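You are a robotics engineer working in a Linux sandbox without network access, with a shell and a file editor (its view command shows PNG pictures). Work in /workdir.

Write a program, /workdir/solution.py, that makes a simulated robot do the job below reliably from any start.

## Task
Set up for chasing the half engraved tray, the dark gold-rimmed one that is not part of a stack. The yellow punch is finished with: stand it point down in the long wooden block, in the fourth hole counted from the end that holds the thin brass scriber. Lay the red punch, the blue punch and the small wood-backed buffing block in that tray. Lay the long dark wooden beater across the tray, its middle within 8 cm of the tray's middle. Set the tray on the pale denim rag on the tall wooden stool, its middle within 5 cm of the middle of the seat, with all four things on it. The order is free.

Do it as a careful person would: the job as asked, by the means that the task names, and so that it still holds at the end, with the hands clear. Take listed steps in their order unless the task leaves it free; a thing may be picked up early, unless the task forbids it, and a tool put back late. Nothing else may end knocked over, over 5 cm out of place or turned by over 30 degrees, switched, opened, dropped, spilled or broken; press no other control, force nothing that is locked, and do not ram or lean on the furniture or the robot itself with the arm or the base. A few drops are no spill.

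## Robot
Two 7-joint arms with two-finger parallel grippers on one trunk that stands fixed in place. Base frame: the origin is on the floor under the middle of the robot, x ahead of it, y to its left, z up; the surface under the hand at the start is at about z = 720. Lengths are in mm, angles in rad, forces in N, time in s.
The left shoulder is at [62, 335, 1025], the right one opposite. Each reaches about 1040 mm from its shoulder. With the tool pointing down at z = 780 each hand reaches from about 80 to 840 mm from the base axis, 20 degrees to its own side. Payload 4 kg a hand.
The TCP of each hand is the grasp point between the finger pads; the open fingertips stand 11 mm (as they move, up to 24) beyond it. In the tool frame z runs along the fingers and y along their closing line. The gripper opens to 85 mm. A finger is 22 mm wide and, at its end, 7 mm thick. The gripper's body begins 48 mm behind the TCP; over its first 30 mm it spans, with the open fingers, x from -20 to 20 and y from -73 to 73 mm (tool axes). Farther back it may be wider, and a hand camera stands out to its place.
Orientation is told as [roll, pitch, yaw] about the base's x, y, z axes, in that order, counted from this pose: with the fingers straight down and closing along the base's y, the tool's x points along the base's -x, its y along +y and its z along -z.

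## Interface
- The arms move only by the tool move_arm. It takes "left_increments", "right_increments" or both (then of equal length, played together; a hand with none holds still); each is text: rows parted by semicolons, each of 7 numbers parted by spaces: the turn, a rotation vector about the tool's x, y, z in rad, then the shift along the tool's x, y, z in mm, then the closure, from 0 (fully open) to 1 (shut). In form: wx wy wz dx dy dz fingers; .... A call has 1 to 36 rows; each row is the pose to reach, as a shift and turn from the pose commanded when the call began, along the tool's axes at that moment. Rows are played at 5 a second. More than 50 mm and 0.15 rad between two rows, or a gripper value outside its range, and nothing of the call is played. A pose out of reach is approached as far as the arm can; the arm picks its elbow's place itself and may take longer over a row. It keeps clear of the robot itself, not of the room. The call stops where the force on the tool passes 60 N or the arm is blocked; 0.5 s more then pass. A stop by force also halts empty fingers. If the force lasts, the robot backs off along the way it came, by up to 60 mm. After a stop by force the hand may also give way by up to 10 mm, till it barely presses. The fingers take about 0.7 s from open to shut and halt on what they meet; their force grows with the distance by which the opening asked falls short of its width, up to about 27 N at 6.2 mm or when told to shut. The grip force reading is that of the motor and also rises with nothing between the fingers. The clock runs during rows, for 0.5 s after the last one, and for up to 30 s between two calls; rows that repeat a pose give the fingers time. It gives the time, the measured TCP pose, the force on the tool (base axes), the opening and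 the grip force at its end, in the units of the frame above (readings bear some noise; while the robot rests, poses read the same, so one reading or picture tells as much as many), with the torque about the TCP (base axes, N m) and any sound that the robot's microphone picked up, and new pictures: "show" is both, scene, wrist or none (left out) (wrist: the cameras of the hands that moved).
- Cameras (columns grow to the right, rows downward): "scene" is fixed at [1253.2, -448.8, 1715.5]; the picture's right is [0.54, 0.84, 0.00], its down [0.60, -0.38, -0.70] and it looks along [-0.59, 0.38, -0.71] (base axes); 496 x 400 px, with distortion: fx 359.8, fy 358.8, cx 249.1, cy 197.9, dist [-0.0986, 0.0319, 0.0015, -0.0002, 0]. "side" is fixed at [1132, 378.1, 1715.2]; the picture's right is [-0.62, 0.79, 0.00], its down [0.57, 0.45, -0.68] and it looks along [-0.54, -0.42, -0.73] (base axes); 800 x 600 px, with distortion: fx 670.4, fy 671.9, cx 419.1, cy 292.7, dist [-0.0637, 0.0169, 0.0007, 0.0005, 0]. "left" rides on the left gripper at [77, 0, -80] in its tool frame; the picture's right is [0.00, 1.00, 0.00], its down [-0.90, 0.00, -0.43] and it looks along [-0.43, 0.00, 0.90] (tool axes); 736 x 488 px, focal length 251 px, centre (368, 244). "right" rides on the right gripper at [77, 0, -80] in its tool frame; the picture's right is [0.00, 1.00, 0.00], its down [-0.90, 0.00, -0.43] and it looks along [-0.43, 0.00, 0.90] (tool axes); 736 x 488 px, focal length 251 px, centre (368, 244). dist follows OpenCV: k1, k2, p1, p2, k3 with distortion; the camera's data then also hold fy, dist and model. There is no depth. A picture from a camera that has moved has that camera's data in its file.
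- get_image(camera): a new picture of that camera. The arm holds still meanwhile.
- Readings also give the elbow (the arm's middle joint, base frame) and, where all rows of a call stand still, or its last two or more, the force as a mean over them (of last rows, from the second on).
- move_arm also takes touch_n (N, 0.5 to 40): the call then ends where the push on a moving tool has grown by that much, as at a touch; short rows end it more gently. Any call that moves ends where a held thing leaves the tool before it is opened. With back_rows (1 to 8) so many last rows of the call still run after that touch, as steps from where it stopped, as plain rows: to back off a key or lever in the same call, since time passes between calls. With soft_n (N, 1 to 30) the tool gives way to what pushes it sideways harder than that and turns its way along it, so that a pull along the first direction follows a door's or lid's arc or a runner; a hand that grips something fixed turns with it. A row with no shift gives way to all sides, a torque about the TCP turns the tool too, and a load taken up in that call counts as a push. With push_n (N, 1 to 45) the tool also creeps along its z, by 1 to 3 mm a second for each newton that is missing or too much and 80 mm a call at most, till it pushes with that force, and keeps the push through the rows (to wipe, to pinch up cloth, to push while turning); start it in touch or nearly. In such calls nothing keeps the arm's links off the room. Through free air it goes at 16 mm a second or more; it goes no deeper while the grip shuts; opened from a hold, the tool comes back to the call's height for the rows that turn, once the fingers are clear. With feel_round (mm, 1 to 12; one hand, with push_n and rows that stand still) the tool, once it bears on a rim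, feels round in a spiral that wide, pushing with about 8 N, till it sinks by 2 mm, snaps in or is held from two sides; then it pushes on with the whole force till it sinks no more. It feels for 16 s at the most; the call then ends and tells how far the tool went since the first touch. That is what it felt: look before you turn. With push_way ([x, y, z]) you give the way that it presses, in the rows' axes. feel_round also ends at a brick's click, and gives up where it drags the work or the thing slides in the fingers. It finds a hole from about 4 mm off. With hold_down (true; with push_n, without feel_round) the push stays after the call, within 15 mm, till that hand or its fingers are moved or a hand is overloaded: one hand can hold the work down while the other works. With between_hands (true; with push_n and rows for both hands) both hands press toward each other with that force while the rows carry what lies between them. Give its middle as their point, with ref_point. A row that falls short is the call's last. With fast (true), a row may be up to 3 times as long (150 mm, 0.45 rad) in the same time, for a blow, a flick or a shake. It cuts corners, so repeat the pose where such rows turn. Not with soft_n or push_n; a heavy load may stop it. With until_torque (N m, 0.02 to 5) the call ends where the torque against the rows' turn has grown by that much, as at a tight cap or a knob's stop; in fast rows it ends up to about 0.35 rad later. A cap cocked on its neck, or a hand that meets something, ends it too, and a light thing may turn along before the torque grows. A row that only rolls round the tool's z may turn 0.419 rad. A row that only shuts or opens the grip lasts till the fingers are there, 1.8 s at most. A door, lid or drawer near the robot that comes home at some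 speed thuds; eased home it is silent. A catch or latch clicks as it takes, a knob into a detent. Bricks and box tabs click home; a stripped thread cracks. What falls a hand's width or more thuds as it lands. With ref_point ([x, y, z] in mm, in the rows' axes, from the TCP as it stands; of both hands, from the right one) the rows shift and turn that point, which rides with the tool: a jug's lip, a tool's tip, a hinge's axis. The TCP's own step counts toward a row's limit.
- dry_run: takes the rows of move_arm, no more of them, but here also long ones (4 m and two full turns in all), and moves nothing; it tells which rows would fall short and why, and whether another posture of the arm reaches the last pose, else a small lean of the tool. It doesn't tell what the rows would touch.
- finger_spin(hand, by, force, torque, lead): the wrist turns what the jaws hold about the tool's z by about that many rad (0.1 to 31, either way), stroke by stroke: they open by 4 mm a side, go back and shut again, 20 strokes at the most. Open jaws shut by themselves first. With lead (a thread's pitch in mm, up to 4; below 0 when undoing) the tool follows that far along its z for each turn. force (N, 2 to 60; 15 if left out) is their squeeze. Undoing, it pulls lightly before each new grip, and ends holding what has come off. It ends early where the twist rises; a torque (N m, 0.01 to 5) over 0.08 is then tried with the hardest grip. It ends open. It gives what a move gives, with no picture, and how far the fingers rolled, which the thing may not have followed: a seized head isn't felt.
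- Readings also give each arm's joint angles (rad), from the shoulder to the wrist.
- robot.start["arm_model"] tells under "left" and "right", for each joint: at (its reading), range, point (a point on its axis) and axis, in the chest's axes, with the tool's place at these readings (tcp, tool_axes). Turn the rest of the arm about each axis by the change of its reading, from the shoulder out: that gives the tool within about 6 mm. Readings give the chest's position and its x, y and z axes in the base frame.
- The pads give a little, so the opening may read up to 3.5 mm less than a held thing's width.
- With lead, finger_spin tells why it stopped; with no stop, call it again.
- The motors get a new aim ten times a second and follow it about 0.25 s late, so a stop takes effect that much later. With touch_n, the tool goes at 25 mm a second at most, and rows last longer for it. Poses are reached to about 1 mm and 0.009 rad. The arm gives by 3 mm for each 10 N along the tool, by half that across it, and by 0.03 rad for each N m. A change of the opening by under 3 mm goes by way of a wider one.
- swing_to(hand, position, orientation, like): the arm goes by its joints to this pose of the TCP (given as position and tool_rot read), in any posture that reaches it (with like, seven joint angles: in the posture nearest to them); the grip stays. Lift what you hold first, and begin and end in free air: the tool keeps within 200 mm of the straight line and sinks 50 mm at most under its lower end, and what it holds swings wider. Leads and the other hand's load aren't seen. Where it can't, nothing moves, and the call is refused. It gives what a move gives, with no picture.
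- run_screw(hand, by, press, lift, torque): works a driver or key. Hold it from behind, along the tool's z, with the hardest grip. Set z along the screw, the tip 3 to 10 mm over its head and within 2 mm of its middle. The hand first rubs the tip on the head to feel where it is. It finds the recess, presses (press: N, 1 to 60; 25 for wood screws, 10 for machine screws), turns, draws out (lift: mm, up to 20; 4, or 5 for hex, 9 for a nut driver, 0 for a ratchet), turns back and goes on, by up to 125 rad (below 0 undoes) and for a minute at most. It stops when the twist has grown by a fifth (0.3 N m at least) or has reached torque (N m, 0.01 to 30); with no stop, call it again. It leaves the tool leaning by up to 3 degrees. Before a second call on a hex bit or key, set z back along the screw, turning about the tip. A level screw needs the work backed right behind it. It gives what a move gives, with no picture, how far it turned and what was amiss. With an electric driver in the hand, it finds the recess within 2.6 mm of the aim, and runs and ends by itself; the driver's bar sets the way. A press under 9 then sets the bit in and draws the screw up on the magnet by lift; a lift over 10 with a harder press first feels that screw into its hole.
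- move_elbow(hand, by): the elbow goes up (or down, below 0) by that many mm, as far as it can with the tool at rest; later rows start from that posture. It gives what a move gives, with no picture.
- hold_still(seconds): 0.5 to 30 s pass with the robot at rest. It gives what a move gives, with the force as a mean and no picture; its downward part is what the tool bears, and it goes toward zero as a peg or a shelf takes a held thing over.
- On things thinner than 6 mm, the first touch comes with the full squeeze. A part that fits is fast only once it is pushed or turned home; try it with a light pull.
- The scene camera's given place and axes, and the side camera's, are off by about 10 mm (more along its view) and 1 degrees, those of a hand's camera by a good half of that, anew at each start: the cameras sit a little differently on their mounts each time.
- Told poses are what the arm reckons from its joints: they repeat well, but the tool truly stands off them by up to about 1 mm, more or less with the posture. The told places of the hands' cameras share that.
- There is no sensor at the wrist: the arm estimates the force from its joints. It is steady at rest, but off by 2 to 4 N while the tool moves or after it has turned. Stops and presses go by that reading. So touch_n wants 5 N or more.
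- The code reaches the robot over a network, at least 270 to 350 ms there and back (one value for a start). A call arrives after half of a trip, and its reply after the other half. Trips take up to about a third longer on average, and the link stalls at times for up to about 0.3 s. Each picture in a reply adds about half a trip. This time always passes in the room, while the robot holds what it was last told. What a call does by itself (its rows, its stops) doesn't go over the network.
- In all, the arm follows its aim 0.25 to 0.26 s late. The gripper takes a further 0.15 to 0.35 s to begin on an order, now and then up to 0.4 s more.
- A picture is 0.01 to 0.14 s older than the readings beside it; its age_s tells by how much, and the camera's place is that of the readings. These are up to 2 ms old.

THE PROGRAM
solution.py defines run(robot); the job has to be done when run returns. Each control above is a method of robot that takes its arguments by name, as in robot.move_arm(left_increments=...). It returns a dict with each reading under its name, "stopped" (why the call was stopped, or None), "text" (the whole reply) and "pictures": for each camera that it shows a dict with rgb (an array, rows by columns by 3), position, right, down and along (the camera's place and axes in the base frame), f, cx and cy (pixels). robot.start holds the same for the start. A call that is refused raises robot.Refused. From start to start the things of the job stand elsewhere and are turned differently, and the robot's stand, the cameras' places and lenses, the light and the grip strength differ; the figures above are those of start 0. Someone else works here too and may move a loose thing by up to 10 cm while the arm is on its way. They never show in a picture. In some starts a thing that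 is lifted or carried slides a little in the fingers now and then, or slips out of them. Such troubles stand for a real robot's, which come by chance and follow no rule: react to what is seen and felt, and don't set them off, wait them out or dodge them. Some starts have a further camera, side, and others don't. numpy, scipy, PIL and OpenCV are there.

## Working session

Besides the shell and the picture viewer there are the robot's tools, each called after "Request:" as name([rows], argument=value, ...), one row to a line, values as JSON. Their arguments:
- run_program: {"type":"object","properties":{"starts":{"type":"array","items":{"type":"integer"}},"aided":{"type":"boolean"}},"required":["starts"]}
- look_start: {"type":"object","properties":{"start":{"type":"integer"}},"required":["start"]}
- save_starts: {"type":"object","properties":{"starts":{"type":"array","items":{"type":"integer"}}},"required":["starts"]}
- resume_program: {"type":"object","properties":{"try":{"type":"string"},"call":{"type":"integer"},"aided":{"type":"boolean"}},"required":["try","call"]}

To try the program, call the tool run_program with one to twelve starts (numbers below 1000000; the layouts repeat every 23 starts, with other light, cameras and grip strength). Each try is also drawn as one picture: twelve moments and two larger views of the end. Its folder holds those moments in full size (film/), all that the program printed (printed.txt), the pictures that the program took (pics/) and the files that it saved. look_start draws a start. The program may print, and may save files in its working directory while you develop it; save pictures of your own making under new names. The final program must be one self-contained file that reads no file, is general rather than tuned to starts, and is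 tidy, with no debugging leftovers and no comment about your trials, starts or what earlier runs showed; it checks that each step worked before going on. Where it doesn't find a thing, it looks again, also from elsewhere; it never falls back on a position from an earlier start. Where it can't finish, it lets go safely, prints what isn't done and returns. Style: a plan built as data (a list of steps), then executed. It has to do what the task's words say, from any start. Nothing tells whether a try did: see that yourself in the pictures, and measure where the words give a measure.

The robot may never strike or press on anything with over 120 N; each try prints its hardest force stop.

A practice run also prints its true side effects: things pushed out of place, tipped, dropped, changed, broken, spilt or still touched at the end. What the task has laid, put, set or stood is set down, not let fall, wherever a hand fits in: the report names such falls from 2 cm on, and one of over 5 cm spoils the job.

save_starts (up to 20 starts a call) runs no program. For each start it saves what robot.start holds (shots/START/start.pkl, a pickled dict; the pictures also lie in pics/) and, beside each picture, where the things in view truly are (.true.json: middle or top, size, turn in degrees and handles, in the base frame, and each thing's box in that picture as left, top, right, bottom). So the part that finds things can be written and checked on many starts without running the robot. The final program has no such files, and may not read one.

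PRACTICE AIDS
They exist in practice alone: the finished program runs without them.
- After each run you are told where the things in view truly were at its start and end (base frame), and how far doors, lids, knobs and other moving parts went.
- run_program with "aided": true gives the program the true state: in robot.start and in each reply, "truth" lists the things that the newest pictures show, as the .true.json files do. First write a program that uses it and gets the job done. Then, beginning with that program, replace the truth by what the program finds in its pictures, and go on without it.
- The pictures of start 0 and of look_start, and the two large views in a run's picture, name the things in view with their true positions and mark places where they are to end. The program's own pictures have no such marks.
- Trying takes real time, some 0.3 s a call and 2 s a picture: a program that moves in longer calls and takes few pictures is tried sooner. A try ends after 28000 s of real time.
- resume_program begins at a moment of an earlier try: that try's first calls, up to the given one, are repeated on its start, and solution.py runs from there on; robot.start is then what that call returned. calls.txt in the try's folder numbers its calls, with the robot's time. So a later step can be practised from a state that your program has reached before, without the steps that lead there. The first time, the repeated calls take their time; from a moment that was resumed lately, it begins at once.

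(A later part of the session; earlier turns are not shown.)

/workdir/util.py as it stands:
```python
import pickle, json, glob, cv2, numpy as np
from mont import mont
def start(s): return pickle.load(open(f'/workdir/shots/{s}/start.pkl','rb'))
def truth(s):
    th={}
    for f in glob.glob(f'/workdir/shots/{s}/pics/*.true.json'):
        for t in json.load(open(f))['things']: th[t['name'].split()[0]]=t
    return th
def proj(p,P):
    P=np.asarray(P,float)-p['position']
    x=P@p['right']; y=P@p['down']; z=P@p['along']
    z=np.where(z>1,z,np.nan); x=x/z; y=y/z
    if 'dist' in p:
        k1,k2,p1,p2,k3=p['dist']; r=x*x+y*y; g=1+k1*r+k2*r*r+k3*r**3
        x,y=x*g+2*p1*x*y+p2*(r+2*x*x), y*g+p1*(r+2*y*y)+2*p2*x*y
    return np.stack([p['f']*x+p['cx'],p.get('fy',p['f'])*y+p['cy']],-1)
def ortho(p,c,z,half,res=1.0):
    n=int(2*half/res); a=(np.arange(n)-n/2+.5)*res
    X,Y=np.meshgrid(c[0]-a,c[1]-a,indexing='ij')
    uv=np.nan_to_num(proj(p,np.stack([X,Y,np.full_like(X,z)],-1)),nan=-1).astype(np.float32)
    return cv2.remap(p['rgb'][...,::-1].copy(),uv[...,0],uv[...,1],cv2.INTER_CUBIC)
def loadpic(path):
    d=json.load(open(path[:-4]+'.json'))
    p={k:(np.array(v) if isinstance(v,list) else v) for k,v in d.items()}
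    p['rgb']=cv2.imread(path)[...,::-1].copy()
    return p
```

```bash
        while not self.note_seat(views[::-1]) and (view := next(further, None)):
            views.append(view)
        for name in THINGS:
            self.spot(name, views[:4], TABLE_MIDDLE, TABLE_REACH)
        if SEAT in scene.poses:
            views.append(self.look(scene.place(SEAT), 380))
        views += self.study_block()
        scene.table = calibrate(views, scene.table)
        self.note_seat(views[::-1])
        self.refresh(views[-1], [BLOCK])
        self.search(TRAY)
        scene.bare = scene.place(TRAY)


class Worker(Looker):
    """Takes things and puts them down."""

    def supports(self, kind, T):
        """What a thing rests on, or stands in, at the pose T."""
        centres, radii, obstacles = carry(T, kind.body[:, :3]), kind.body[:, 3], self.scene.obstacles()

        def bears(distance):
            near = distance(centres) - radii
            return (near < 0).any() if standing(T) else ((near < 4) & (distance(centres + UP) - radii > near + 0.6)).any()
        return [name for name in ("table", TRAY, BLOCK, SEAT) if name != kind.name and name in obstacles and bears(obstacles[name])]

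    def room_at(self, planner, grip, T, arriving):
        """The room that the open hand has at the thing's pose T and on its way from there, and an arriving thing too."""
        grasp = T @ grip.tool
        if not planner.arm.spans(way_out(grasp)[:1 + 3 if arriving else None]).all():
            return -np.inf
        supports = self.supports(grip.kind, T)
        room = planner.room(way_out(shifted(grasp, 4 * UP))[:6], hand_spheres(grip.opening), supports)
        return min(room, planner.room(grasp[None], grip.thing(), supports)) if arriving and not standing(T) else room

    def bringings(self, planner, grip, start, angles, aims):
        """Aims that the held thing can be brought to, each with the route to a pose above it."""
        for aim in itertools.islice(by_room(aims, lambda aim: self.room_at(planner, grip, aim, True)), 6):
            grasp = aim @ grip.tool
            for above in (shifted(grasp, height * UP) for height in ABOVE):
                route = planner.route(start, above, angles, grip)
                if route and planner.trace(np.concatenate([straight(above, grasp, 40), way_out(grasp)[1:4]]), route.angles) is not None:
                    yield aim, route
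                    break

    def plan_taking(self, name, goal):
        """A hand, a frame of the thing and a grip that serve the goal, with the route to the hover; or None."""
        scene, body = self.scene, self.body
        aims, hands = goal.aims(scene, name), self.free_hands(scene.place(name))
        around = {hand: self.planner(hand, [name, *scene.riders(name)], alone=True) for hand in hands}
        useful = [(hand, grip) for hand in hands for grip in grips(scene.kinds[name], scene.poses[name], aims[0])
                  if body.arms[hand].spans(np.array(aims) @ grip.tool).any()]
        options = [(hand, T, grip) for hand, grip in useful for T in frames(scene, name)]
        at_hand = [(hand, T, grip) for hand, T, grip in options if alike(body.tool(hand), hover(T @ grip.tool), 20, 7)]
        for some in (at_hand, options):
            for hand, T, grip in itertools.islice(by_room(some, lambda o: self.room_at(around[o[0]], o[2], o[1], False)), 14):
                grasp = T @ grip.tool
                lifted = shifted(grasp, LIFT * UP)
                route = self.planner(hand, alone=True).route(body.tool(hand), hover(grasp), body.angles(hand))
                angles = route and around[hand].trace(np.concatenate([way_out(grasp)[::-1], straight(grasp, lifted, 25)]), route.angles)
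                if angles is not None and next(self.bringings(around[hand], grip, lifted, angles, aims), None):
                    return hand, T, grip, route
        return None

    def lower(self, hand, goal, beyond):
        """Lowers the tool toward goal, and a little beyond, until it touches. Gives its height over goal."""
        body = self.body
        if body.tool(hand)[2, 3] < goal[2, 3] + 12 or not body.line(hand, shifted(goal, 8 * UP), 5, touch_n=GUARD_N):
            body.line(hand, shifted(goal, -beyond * UP), 2, touch_n=TOUCH_N)
        return body.tool(hand)[2, 3] - goal[2, 3]

    def withdraw(self, hand, opening):
        """Opens the fingers and takes the hand away from what is between them."""
        body = self.body
        body.fingers(hand, opening)
        grasp = body.tool(hand)
        rise = [hover(grasp)] if body.arms[hand].spans(hover(grasp)) else []
        body.play(hand, np.concatenate([straight(grasp, entry(grasp), 10), *(straight(entry(grasp), T, 25) for T in rise)]))

    def close_on(self, hand, T, grip):
        """Brings the open fingers round the thing and shuts them. False if they did not get it."""
        body, grasp = self.body, T @ grip.tool
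        if body.line(hand, entry(grasp), 20):
            return False
        if grip.name in PUNCHES and not standing(T):
            # The pads reach a lying punch's middle only just above the ground, so that is felt for.
            if body.line(hand, shifted(grasp, 9 * UP), 5, touch_n=GUARD_N) or self.lower(hand, grasp, 10) > 5:
                return False
            body.line(hand, shifted(body.tool(hand), 2.3 * UP), 5)
        elif body.line(hand, grasp, 5, touch_n=GUARD_N) and not alike(body.tool(hand), grasp, 6, 5):
            return False
        body.fingers(hand, SHUT)
        return any(abs(body.gap(hand) - width) < min(6, 0.7 * width) for width in (grip.width, *np.multiply(grip.kind.half, 2)))

    def take(self, name, goal):
        """Picks the thing up in a way that serves the goal. Gives the hand, or None if there is no such way."""
        scene, body = self.scene, self.body
        plan = self.plan_taking(name, goal)
        if plan is None:
            return None
        hand, T, grip, route = plan
        self.park(other(hand))
        body.openings[hand] = grip.opening
        self.travel(hand, route)
        self.refresh(body.view(hand), [name])
        plan = scene.knows(name) and self.plan_taking(name, goal)
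        if not plan or plan[0] != hand or not alike(body.tool(hand), hover(plan[1] @ plan[2].tool), 20, 7):
            raise Setback(f"the {name} is not where it was seen before")
        hand, T, grip, _ = plan
        body.openings[hand] = grip.opening
        if not self.close_on(hand, T, grip):
            scene.doubtful.add(name)
            self.withdraw(hand, grip.opening)
            raise Setback(f"the fingers did not get the {name}")
        grip = replace(grip, width=body.gap(hand), opening=min(body.gap(hand) + grip.opening - grip.width, OPEN))
        body.loads[hand] = Load(grip, T, {rider: inverse(T) @ scene.poses.pop(rider) for rider in scene.riders(name)})
        del scene.poses[name]
        body.line(hand, shifted(body.tool(hand), LIFT * UP), 6 if name == TRAY else 12)
        return hand

    def unload(self, hand, T):
        """Notes that the hand's load has gone to the pose T, which a look has yet to confirm."""
        load = self.body.loads.pop(hand)
        for name, relative in {load.grip.name: np.eye(4), **load.riders}.items():
            self.scene.poses[name] = T @ relative
            self.scene.doubtful.add(name)

    def carry_to(self, hand, goal):
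        """Brings the load above an aim of the goal, confirmed by a picture from there. Gives that aim."""
        scene, body, grip = self.scene, self.body, self.body.loads[hand].grip
        for looks in range(4):
            aims, start = goal.aims(scene, grip.name), body.tool(hand)
            below = [aim for aim in aims if any(alike(start, shifted(aim @ grip.tool, height * UP), 9, 5) for height in ABOVE)]
            for some in (below, aims):
                choices = list(itertools.islice(self.bringings(self.planner(hand), grip, start, body.angles(hand), some), 2))
                if choices:
                    break
            else:
                raise Setback(f"there is no free way for the {grip.name}")
            aim, route = min(choices, key=lambda choice: choice[1].cost() + 0.2 * (choice is not choices[0]))
            if looks and some is below:
                return aim
            self.travel(hand, route)
            if goal.support in (None, SEAT):
                return aim
            self.refresh(body.view(hand), [goal.support])
            self.search(goal.support)
        raise Setback(f"the place for the {grip.name} keeps changing")

    def set_down(self, hand, aim):
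        """Lowers the load until it rests. False if it did not come to rest at about the aim's height."""
        grasp = aim @ self.body.loads[hand].grip.tool
        height = self.lower(hand, grasp, 16)
        if height > 8:      # an end that hangs low touches first
            height = self.lower(hand, grasp, 16)
        return -14 < height < 16

    def insert(self, hand, aim):
        """Lowers the held punch into the hole, feeling for the way in. False if it does not go in."""
        body, grasp = self.body, aim @ self.body.loads[hand].grip.tool

        def probe(trial):
            """Goes over to the trial just above where the tool is, then down. Gives the height it stops at."""
            height = min(body.tool(hand)[2, 3] - grasp[2, 3] + 4, HOLE_DEPTH + 12)
            body.line(hand, shifted(body.tool(hand), 4 * UP), 5)
            body.line(hand, shifted(trial, height * UP), 12)
            body.line(hand, shifted(trial, -6 * UP), 2.5, touch_n=TOUCH_N)
            return body.tool(hand)[2, 3] - grasp[2, 3]

        # A punch that has turned in the fingers has its point farther out or in.
        for outward, aside in ((0, 0), (7, 0), (-7, 0), (0, 5), (0, -5), (14, 0), (-14, 0), (21, 0), (-21, 0)):
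            mouth = shifted(grasp, aim[:3, :3] @ (0, aside, outward))
            first = probe(mouth)
            if first < HOLE_DEPTH - 12:
                break
        else:
            return False
        # With the point in, the sleeve may still catch on the hole's edge.
        height = first
        for angle in range(0, 360, 135 // 3):
            if height < max(3.5, first - 6):
                break
            height = probe(shifted(mouth, 2.8 * heading(3 * angle)))
        return height < 18

    def put(self, hand, goal):
        body, grip = self.body, self.body.loads[hand].grip
        aim = self.carry_to(hand, goal)
        if not (self.insert if standing(aim) else self.set_down)(hand, aim):
            body.line(hand, shifted(body.tool(hand), 50 * UP), 8)
            raise Setback(f"the {grip.name} did not come to rest where it should")
        self.unload(hand, aim)
        self.scene.fallen.discard(grip.name)
        self.withdraw(hand, grip.opening)

    def empty_hands(self):
        """Sets down what the hands still hold, and notes what has slipped from them."""
        scene, body = self.scene, self.body
        for hand, load in list(body.loads.items()):
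            grip = load.grip
            for goal in (Back(load.origin), Aside()):
                if hand in body.loads and grip.fills(body.gap(hand)):
                    with contextlib.suppress(Setback):
                        self.put(hand, goal)
            if hand in body.loads:
                T = body.tool(hand) @ inverse(grip.tool)
                T = scene.resting(grip.kind, vec(*T[:2, 3], bearing(T[:3, 0]))[None])[0]
                self.unload(hand, T)
                scene.fallen.add(grip.name)
                if grip.fills(body.gap(hand)):
                    self.lower(hand, pose((*body.tool(hand)[:2, 3], scene.table), body.tool(hand)[:3, :3]), 0)
                    self.withdraw(hand, grip.opening)

    def perform(self, name, goal):
        """Brings one thing to its goal, by way of a free place if no grip serves both ends, and looks at the result."""
        scene = self.scene
        self.search(goal.support)
        self.search(name)
        if not scene.block_read:
            self.study_block()
        if is_done(scene, name, goal):
            return
        for stage in (goal, Aside()):
            hand = self.take(name, stage)
            if hand:
                self.put(hand, stage)
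                self.refresh(self.look(scene.place(name), 380 if name in (TRAY, BEATER) else 300), [name])
                return
        raise Impasse(f"no hand can bring the {name} to its place")


# ------------------------------------------------------------------ the job

# The blue punch leaves the block first, to make room for the fingers at the fourth hole. The beater
# is laid on last, because a pinch on the rim cannot bear its weight as well.
PLAN = [
    (BLUE, InTray(ideal=(45, -42))),
    (YELLOW, InHole(number=4)),
    (RED, InTray(ideal=(52, 0))),
    (BUFFER, InTray(ideal=(27, 62))),
    (TRAY, OnSeat(within=35)),
    (BEATER, AcrossTray(within=60)),
]
ATTEMPTS = 12


def is_done(scene, name, goal):
    """A thing that fell is not done even where it fell into its place: it is to be set down there."""
    return scene.knows(name) and scene.knows(goal.support) and name not in scene.fallen and goal.met(scene, name)


def attempt(worker, action, *arguments):
    """Runs an action. Gives None, or the setback after telling it and emptying the hands."""
    try:
        return action(*arguments)
    except Setback as setback:
        print(f"Setback: {setback}.")
        with contextlib.suppress(Setback):
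            worker.empty_hands()
        return setback


def execute(worker, plan):
    """Always takes up the first step that is not done. One at an impasse waits until another is done."""
    attempts, waiting = collections.Counter(), set()
    while steps := [(name, goal) for name, goal in plan
                    if not is_done(worker.scene, name, goal) and attempts[name] < ATTEMPTS and name not in waiting]:
        name, goal = steps[0]
        attempts[name] += 1
        if isinstance(attempt(worker, worker.perform, name, goal), Impasse):
            waiting.add(name)
        elif is_done(worker.scene, name, goal):
            waiting.clear()


def run(robot):
    worker = Worker(robot)
    if any(attempt(worker, worker.survey) is None for _ in range(2)):
        execute(worker, PLAN)
    for hand in HANDS:
        attempt(worker, worker.park, hand)
    left_over = [f"Not done: the {name} was not seen to {goal.words}." for name, goal in PLAN if not is_done(worker.scene, name, goal)]
    print("\n".join(left_over) or "Done.")
EOF
python - <<'EOF'
s=open('/workdir/fake.py').read()
s=s.replace("q,ok=s.arms[h].follow(T0@D,s.q[h])","q,ok=s.arms[h].follow(T0@D,s.q[h])").replace("if not ok or s.arms[h].excess(q)>0.05:","if not ok:")
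s=s.replace("s.gap={h:85.","for a in s.arms.values(): a.limits=a.limits+np.outer(JOINT_MARGINS,(-1,1))*0.7\n        s.gap={h:85.")
s=s.replace("for o in OUTLOOKS: s.outlook(*o)","list(s.outlooks(OUTLOOKS))").replace("Body.view=lambda *a:None","Body.view=lambda *a:1").replace("nm=s.body.loads[hand].name","pass")
open('/workdir/fake.py','w').write(s)
s=open('/workdir/log.py').read()
s=s.replace("def _travel(s, hand, path):\n    if path is not None:","def _travel(s, hand, route):\n    path = route.path\n    if path is not None:").replace("(len(p), np","(len(p.path), np")
open('/workdir/log.py','w').write(s)
EOF
cat > fall.sh <<'EOF'
cd /workdir; (timeout 550 python fake.py 0 1 2 3 4 5 6 7 8 9 10 11 > /tmp/f1.txt 2>&1 & timeout 550 python fake.py 12 13 14 15 16 17 18 19 20 21 22 > /tmp/f2.txt 2>&1; wait); cat /tmp/f1.txt /tmp/f2.txt | grep -v Done | uniq -c | cut -c7- | sed 's/ az/ /g;s/calls=[0-9]* //'
EOF
sh fall.sh
```

```text
1 0 t=280 cpu=9 blue l -45/l72 >-66 yell l 0/l18 >-60 red  l 0/l0 >-66 buff l 85/l0 >114 tray l -66/l53 >-39 beat r 177/l0 >135 beat l -45/l58 >-19
1 1 t=266 cpu=7 blue l -45/l72 >120 yell l 0/l18 >-60 red  l -0/l0 >-60 buff l -124/l0 >-60 tray l -62/l53 >-29 beat r -12/l0 >135 beat l -45/l58 >-9
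1 2 t=268 cpu=8 blue l 30/l72 >-72 yell l 0/l18 >-60 red  l -0/l0 >-72 buff l 123/l15 >108 tray l -68/l53 >-30 beat r 6/l0 >135 beat l -45/l52 >-20
1 3 t=268 cpu=7 blue l -45/l72 >117 yell l -0/l18 >-60 red  l -0/l0 >-63 buff l -140/l0 >-63 tray l -63/l53 >-24 beat r -165/l0 >135 beat l -45/l58 >-14
1 4 t=262 cpu=8 blue l -45/l72 >117 yell l -0/l18 >-60 red  r -0/l15 >-63 buff l -4/l0 >-63 tray l -63/l53 >-34 beat r 15/l0 >-45 beat l -45/l58 >-14
1 5 t=268 cpu=9 blue l 30/l72 >-72 yell l 0/l18 >-60 red  l -0/l0 >-72 buff l 167/l15 >108 tray l -68/l53 >-30 beat r 0/l0 >-45 beat l -45/l52 >-20
1 6 t=274 cpu=14 blue l -45/l72 >110 yell l 0/l18 >-60 red  l -0/l0 >-70 buff l 177/l15 >-160 tray l -80/l54 >-38 beat r 68/l0 >135 beat l -45/l52 >-15
1 7 t=269 cpu=12 blue l -45/l72 >110 yell l 0/l18 >-60 red  l -0/l0 >-70 buff l 130/l0 >110 tray l -68/l53 >-25 beat r -155/l0 >135 beat l -45/l52 >-15
1 8 t=264 cpu=10 blue l 30/l72 >-72 yell l 0/l18 >-60 red  l -0/l0 >-72 buff l 101/l15 >108 tray l -68/l53 >-30 beat r -42/l0 >-45 beat l -45/l52 >-20
1 9 t=263 cpu=8 blue l -45/l72 >113 yell l 0/l18 >-60 red  l -0/l0 >113 buff l -170/l15 >113 tray l -67/l53 >-20 beat r 145/l0 >135 beat l -45/l45 >-10
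1 10 t=270 cpu=8 blue l -45/l72 >120 yell l 0/l18 >-60 red  l -0/l0 >-60 buff l 155/l0 >120 tray l -62/l53 >-29 beat r 7/l0 >-45 beat l -45/l58 >-9
1 11 t=260 cpu=12 blue l -45/l72 >110 yell l 0/l18 >-60 red  l -0/l0 >-70 buff l -55/l0 >-70 tray l -68/l53 >-35 beat r 15/l0 >135 beat l -45/l52 >-15
2 Setback: there is no free way for the beater.
1 Not done: the beater was not seen to lie across the tray.
1 12 t=604 cpu=28 blue l -45/l72 >-66 yell l -0/l18 >-60 red  l -0/l0 >-66 buff l -146/l0 >-66 tray l -66/l53 >-39 beat l -42/l58 >-42 beat l -42/l58 >-42 beat l -42/l58 >-42 beat l -42/l58 >-42 beat l -42/l58 >-42 beat l -42/l58 >-42 beat l -42/l58 >-42 beat l -42/l58 >-42 beat l -42/l58 >-42 beat l -42/l58 >-42 beat l -42/l58 >-42 beat l -42/l58 >-42
1 13 t=276 cpu=7 blue l -45/l72 >113 yell l -0/l18 >-60 red  l -0/l0 >113 buff l 124/l0 >113 tray l -67/l53 >-20 beat r -154/l0 >-45 beat l -45/l45 >-10
1 14 t=272 cpu=9 blue l -45/l72 >-66 yell l -0/l18 >-60 red  l -0/l0 >-66 buff l -125/l0 >-66 tray l -66/l53 >-39 beat r -2/l0 >-45 beat l -45/l58 >-19
1 15 t=271 cpu=15 blue l -45/l72 >110 yell l 0/l18 >-60 red  l -0/l0 >-70 buff l -121/l15 >-70 tray l -80/l54 >-38 beat r -67/l0 >-45 beat l -45/l52 >-15
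1 16 t=265 cpu=7 blue l -45/l72 >117 yell l 0/l18 >-60 red  l 0/l0 >-63 buff l 132/l0 >117 tray l -63/l53 >-34 beat r -173/l0 >135 beat l -45/l58 >-14
1 17 t=271 cpu=8 blue l -45/l72 >120 yell l 0/l18 >-60 red  l -0/l0 >-60 buff l -43/l0 >-60 tray l -62/l53 >-29 beat r 29/l0 >135 beat l -45/l58 >-9
1 18 t=267 cpu=7 blue l -45/l72 >120 yell l -0/l18 >-60 red  l -0/l0 >-60 buff l 59/l0 >120 tray l -62/l53 >-29 beat r 161/l0 >135 beat l -45/l58 >-9
1 19 t=280 cpu=9 blue l -45/l72 >-66 yell l -0/l18 >-60 red  l 0/l0 >-66 buff l -140/l0 >-66 tray l -66/l53 >-39 beat r -11/l0 >135 beat l -45/l58 >-19
1 20 t=271 cpu=8 blue l -45/l72 >113 yell l 0/l18 >-60 red  l 180/l15 >-67 buff l -164/l0 >-67 tray l -67/l53 >-20 beat r -158/l0 >-45 beat l -45/l45 >-10
1 21 t=273 cpu=8 blue l -45/l72 >-66 yell l -0/l18 >-60 red  l -0/l0 >-66 buff l 8/l0 >-66 tray l -66/l53 >-39 beat r 164/l0 >135 beat l -45/l58 >-19
1 22 t=269 cpu=7 blue l -45/l72 >117 yell l -0/l18 >-60 red  l -0/l0 >-63 buff l 59/l0 >117 tray l -63/l53 >-34 beat r -154/l0 >-45 beat l -45/l58 >-14
```

```bash
cd /workdir; ls; wc -l src/*.py log.py fake.py; cat mk.sh fall.sh
```

```text
cal.pkl
dev.py
e1.py
e2.py
e3.py
e4.py
e5.py
e6.py
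e7.py
e8.py
fake.py
fall.sh
lg.py
log.py
mk.sh
mont.py
pics
runs
shots
solution.py
src
start0
t1.py
t2.py
t3.py
t4.py
t5.py
t6.py
t7.py
t8.py
t9.py
tab.py
util.py
v
xlib.py
  113 src/a_geo.py
  172 src/b_view.py
  456 src/c_find.py
  272 src/d_body.py
  176 src/e_goals.py
  474 src/f_work.py
   61 log.py
   62 fake.py
 1786 total
#!/bin/sh
cd /workdir; cat src/[a-f]_*.py log.py > solution.py
cd /workdir; (timeout 550 python fake.py 0 1 2 3 4 5 6 7 8 9 10 11 > /tmp/f1.txt 2>&1 & timeout 550 python fake.py 12 13 14 15 16 17 18 19 20 21 22 > /tmp/f2.txt 2>&1; wait); cat /tmp/f1.txt /tmp/f2.txt | grep -v Done | uniq -c | cut -c7- | sed 's/ az/ /g;s/calls=[0-9]* //'
```

```bash
cd /workdir; cat src/a_geo.py src/b_view.py
```

```text
import collections
import contextlib
import itertools
from dataclasses import dataclass, field, replace

import cv2
import numpy as np
from scipy import ndimage, optimize
from scipy.spatial import cKDTree
from scipy.spatial.transform import Rotation

# ------------------------------------------------------------------ geometry
# A pose is a 4 x 4 matrix in the base frame. Lengths are in mm, named angles in degrees.

UP = np.array([0.0, 0.0, 1.0])
TOOL_DOWN = np.diag([-1.0, 1.0, -1.0])


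def vec(*values):
    return np.array(values, float)


def unit(v):
    return v / np.linalg.norm(v)


def pose(place=(0, 0, 0), axes=np.eye(3)):
    T = np.eye(4)
    T[:3, :3], T[:3, 3] = axes, place
    return T


def inverse(T):
    return pose(-T[:3, :3].T @ T[:3, 3], T[:3, :3].T)


def shifted(T, by):
    return pose(T[:3, 3] + by, T[:3, :3])


def carry(T, points):
    return np.asarray(points, float) @ T[:3, :3].T + T[:3, 3]


def carry_spheres(T, spheres):
    return np.column_stack([carry(T, spheres[:, :3]), spheres[:, 3]])


def turn(rotation_vector):
    return cv2.Rodrigues(np.asarray(rotation_vector, float))[0]


def turn_of(axes):
    return Rotation.from_matrix(axes).as_rotvec()


def about(axis, degrees):
    return turn(np.eye(3)["xyz".index(axis)] * np.radians(degrees))


def heading(degrees):
    return vec(np.cos(np.radians(degrees)), np.sin(np.radians(degrees)), 0)


def bearing(v):
    return np.degrees(np.arctan2(v[1], v[0]))


def wrapped(degrees):
    return (degrees + 180) % 360 - 180


def level(place, yaw=0.0):
    return pose(place, about("z", yaw))


def leaning(yaw, lean):
    """Tool axes that lean from straight down toward the bearing yaw, where the camera is too."""
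    return about("z", yaw) @ about("y", -lean) @ about("x", 180)


def flat_distance(a, b):
    return float(np.hypot(a[0] - b[0], a[1] - b[1]))


def chain(start, end, count, radius):
    """Spheres (x, y, z, radius) in a line."""
    return [[*p, radius] for p in np.linspace(start, end, count)]


def finger_reach(gap):
    """How far the fingertips stand beyond the TCP at this opening."""
    return 24 - 57 * (1 - np.sqrt(1 - (gap / 114 - 0.103) ** 2))


def hand_spheres(gap):
    """The gripper, its camera and the wrist as spheres in the tool frame."""
    y, tip = gap / 2, finger_reach(gap)
    knuckle = (55 + gap / 12, -63 - gap / 3.6)
    side = [[0, 40, -80, 16], [0, 15, -86, 24]]
    side += chain((16, 22, -78), (-16, 22, -78), 2, 14) + chain((10, 13, -58), (-10, 13, -58), 2, 10)
    for x in (-7, 0, 7):
        side += chain((x, y + 4, tip - 4), (x, y + 4, tip - 34), 5, 4)
    for x in (-1, 1):
        side += chain((7 * x, y + 10, tip - 30), (7 * x, y + 25, tip - 51), 3, 7)
        side += chain((6 * x, y + 25, tip - 51), (6 * x, *knuckle), 5, 7.5)[1:]
        side += chain((13 * x, y + 8, tip - 45), (13 * x, 13, -77), 4, 7)
    side += [[77, 12, -92, 20], [58, 28, -155, 25]]
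    middle = [[16, 0, -78, 15], [-16, 0, -78, 15], [0, 0, -108, 40], [50, 0, -112, 22]]
    middle += chain((10, 0, -58), (-10, 0, -58), 2, 10) + chain((0, 0, -150), (0, 0, -310), 5, 48)
    return np.vstack([side, np.array(side) * (1, -1, 1, 1), middle])


# ------------------------------------------------------------------ pictures

NOMINAL_TABLE = 720.0


class Patch:
    """A level grid of places, onto which pictures are mapped as seen from straight above."""

    def __init__(self, centre, half, step):
        self.step = step
        counts = np.ceil(np.broadcast_to(half, 2) / step).astype(int)
        self.corner = vec(centre[0], centre[1]) - counts * step
        self.shape = tuple(2 * counts + 1)
        self.xy = self.place(np.moveaxis(np.indices(self.shape), 0, -1))

    def place(self, cell):
        return self.corner + np.asarray(cell, float) * self.step

    def at_height(self, z):
        return np.dstack([self.xy, np.broadcast_to(z, self.shape)])


def ramp(values, start, end):
    return np.clip((values - start) / (end - start), 0, 1)


# How well a pixel fits each look, from log(red / green), log(green / blue) and log brightness,
# all three counted from the table's colour.
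LOOKS = {
    "yellow": lambda rg, gb, light: ramp(gb, 0.35, 0.9) * ramp(rg, 0.7, 0.45) * ramp(light, -0.9, -0.6),
    "red": lambda rg, gb, light: ramp(rg, 0.45, 1.0) * ramp(gb, 0.4, 0.1),
    "blue": lambda rg, gb, light: ramp(rg + gb, -0.45, -0.9) * ramp(light, 0.1, -0.2),
    "gold": lambda rg, gb, light: ramp(gb, 0.12, 0.5) * ramp(rg, 0.7, 0.45),
    "wood": lambda rg, gb, light: ramp(rg, 0.09, 0.17) * ramp(gb, 0.03, 0.13) * ramp(rg + gb, 0.85, 0.6),
    "brown": lambda rg, gb, light: ramp(rg - 0.35 * gb, 0.02, 0.07) * ramp(rg, 0.4, 0.25) * ramp(light, -1.2, -0.85),
    "denim": lambda rg, gb, light: ramp(rg, -0.03, -0.07) * ramp(gb, -0.02, -0.07) * ramp(light, -0.4, -0.1),
    "brass": lambda rg, gb, light: ramp(gb, 0.3, 0.55) * ramp(rg, 0.7, 0.45),
    "dark": lambda rg, gb, light: ramp(light, -0.55, -1.2),
    "light": lambda rg, gb, light: ramp(light, -0.9, 0.2),
}


@dataclass(eq=False)
class Camera:
    """What is learnt about a hand camera: its offset from the told mount, and its colour cast."""
    mount: np.ndarray = field(default_factory=lambda: np.zeros(6))
    table_colour: np.ndarray = None


class View:
    """A picture from a hand camera. Its pose follows the mount correction as that is refined."""

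    def __init__(self, picture, camera, blockers):
        axes = np.column_stack([picture[k] for k in ("right", "down", "along")])
        self.told = pose(picture["position"], Rotation.from_matrix(axes).as_matrix())
        self.camera, self.blockers, self.looks = camera, blockers, {}
        self.focal, self.centre = picture["f"], vec(picture["cx"], picture["cy"])
        self.rgb = np.asarray(picture["rgb"], np.float32) + 4
        self.grey = np.log(self.rgb.mean(axis=2))
        self.mask()
        if camera.table_colour is None:
            colours, seen = self.sample(Patch((500, 0), (250, 500), 5).at_height(NOMINAL_TABLE), self.rgb)
            camera.table_colour = np.median(colours[seen], axis=0)

    @property
    def pose(self):
        return self.told @ pose(self.camera.mount[:3], turn(self.camera.mount[3:]))

    @property
    def place(self):
        return self.pose[:3, 3]

    def mask(self):
        """Marks as unseen the pixels that the robot's own spheres cover."""
        height, width = self.rgb.shape[:2]
        rays = self.rays(np.dstack(np.meshgrid(np.arange(1.5, width, 4), np.arange(1.5, height, 4))))
        rays /= np.linalg.norm(rays, axis=2, keepdims=True)
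        toward, radii = self.blockers[:, :3] - self.place, self.blockers[:, 3] + 3
        tangents = (toward ** 2).sum(axis=1) - radii ** 2
        outside = tangents > 30 ** 2
        clear = (rays @ toward[outside].T < np.sqrt(tangents[outside])).all(axis=2)
        self.clear = cv2.resize(cv2.erode(clear.astype(np.float32), np.ones((3, 3))), (width, height))

    def rays(self, pixels):
        T = self.pose
        return (np.asarray(pixels) - self.centre) / self.focal @ T[:3, :2].T + T[:3, 2]

    def project(self, points):
        local = carry(inverse(self.pose), points)
        return self.centre + self.focal * local[..., :2] / np.maximum(local[..., 2:], 1e-3)

    def on_plane(self, pixels, z):
        """Where the rays through these pixels meet the height z."""
        place, rays = self.place, self.rays(pixels)
        return place + rays * ((z - place[2]) / rays[..., 2])[..., None]

    def look(self, name):
        if name not in self.looks:
            r, g, b = np.moveaxis(np.log(blur(self.rgb, 0.7) / self.camera.table_colour), 2, 0)
            self.looks[name] = blur(LOOKS[name](r - g, g - b, (r + g + b) / 3), 0.7)
        return self.looks[name]

    def sample(self, points, image):
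        """The image's values at a 2D array of points, and whether each of them is seen."""
        pixels = np.clip(self.project(points), -9, 9999).astype(np.float32)
        values = cv2.remap(image, pixels, None, cv2.INTER_LINEAR, borderMode=cv2.BORDER_REPLICATE)
        return values, cv2.remap(self.clear, pixels, None, cv2.INTER_LINEAR) > 0.99


def blur(image, sigma):
    return cv2.GaussianBlur(np.asarray(image, np.float32), (0, 0), sigma)


def peak_of(scores):
    """The best cell of a score map, to a fraction of a cell, and its score."""
    cell = np.unravel_index(np.argmax(scores), scores.shape)
    fine = vec(*cell)
    for axis, step in enumerate(np.eye(2, dtype=int)):
        if 0 < cell[axis] < scores.shape[axis] - 1:
            a, b, c = (scores[tuple(cell + k * step)] for k in (-1, 0, 1))
            fine[axis] += 0.5 * (a - c) / min(a - 2 * b + c, -1e-9)
    return fine, float(scores[cell])


def grain(view, patch, z):
    """The fine texture of the plane z, free of shading, and where it is seen."""
    grey, seen = view.sample(patch.at_height(z), view.grey)
    return np.clip(blur(grey, 0.8) - blur(grey, 5), -0.06, 0.06), seen


def calibrate(views, table):
    """Corrects the camera mounts until all views agree on the table top. Gives the table's height."""
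    mounts = [camera.mount for camera in dict.fromkeys(view.camera for view in views)]
    patch, size = Patch((560, 0), (380, 720), 2.0), 14

    def pairs_of_pixels(reach):
        maps = [grain(view, patch, table) for view in views]
        whole = [ndimage.minimum_filter(seen, 2 * size + 9, mode="constant") for _, seen in maps]
        edge, found = size + reach, []
        cells = list(itertools.product(*(range(edge, n - edge, 16) for n in patch.shape)))
        for a, b in itertools.combinations(range(len(views)), 2):
            places = []
            for i, j in cells:
                if whole[a][i, j] and whole[b][i, j]:
                    piece = maps[a][0][i - size:i + size + 1, j - size:j + size + 1]
                    around = maps[b][0][i - edge:i + edge + 1, j - edge:j + edge + 1]
                    cell, score = peak_of(cv2.matchTemplate(around, piece, cv2.TM_CCOEFF_NORMED))
                    if score > 0.7 and np.abs(cell - reach).max() < reach - 0.5:
                        places.append([[*patch.place((i, j)), table], [*patch.place(cell - reach + (i, j)), table]])
            if places:
                places = np.array(places)
                found.append([(views[v], views[v].project(places[:, k])) for k, v in enumerate((a, b))])
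        return found

    def misfit(x, matches):
        for mount, values in zip(mounts, x[1:].reshape(-1, 6)):
            mount[:] = values * (1, 1, 1, 0.002, 0.002, 0.002)
        gaps = [(a.on_plane(u, x[0]) - b.on_plane(v, x[0]))[:, :2].ravel() for (a, u), (b, v) in matches]
        return np.concatenate([*gaps, [(x[0] - NOMINAL_TABLE) / 3], x[1:] / 8])

    x = np.r_[table, np.concatenate([m / (1, 1, 1, 0.002, 0.002, 0.002) for m in mounts])]
    for reach, scales in ((16, (5.0, 1.5)), (4, (0.7,))):
        matches = pairs_of_pixels(reach)
        for scale in scales:
            x = optimize.least_squares(misfit, x, args=(matches,), loss="cauchy", f_scale=scale, max_nfev=25).x
        table = x[0]
        misfit(x, matches)
    for view in views:
        view.mask()
    return table
```

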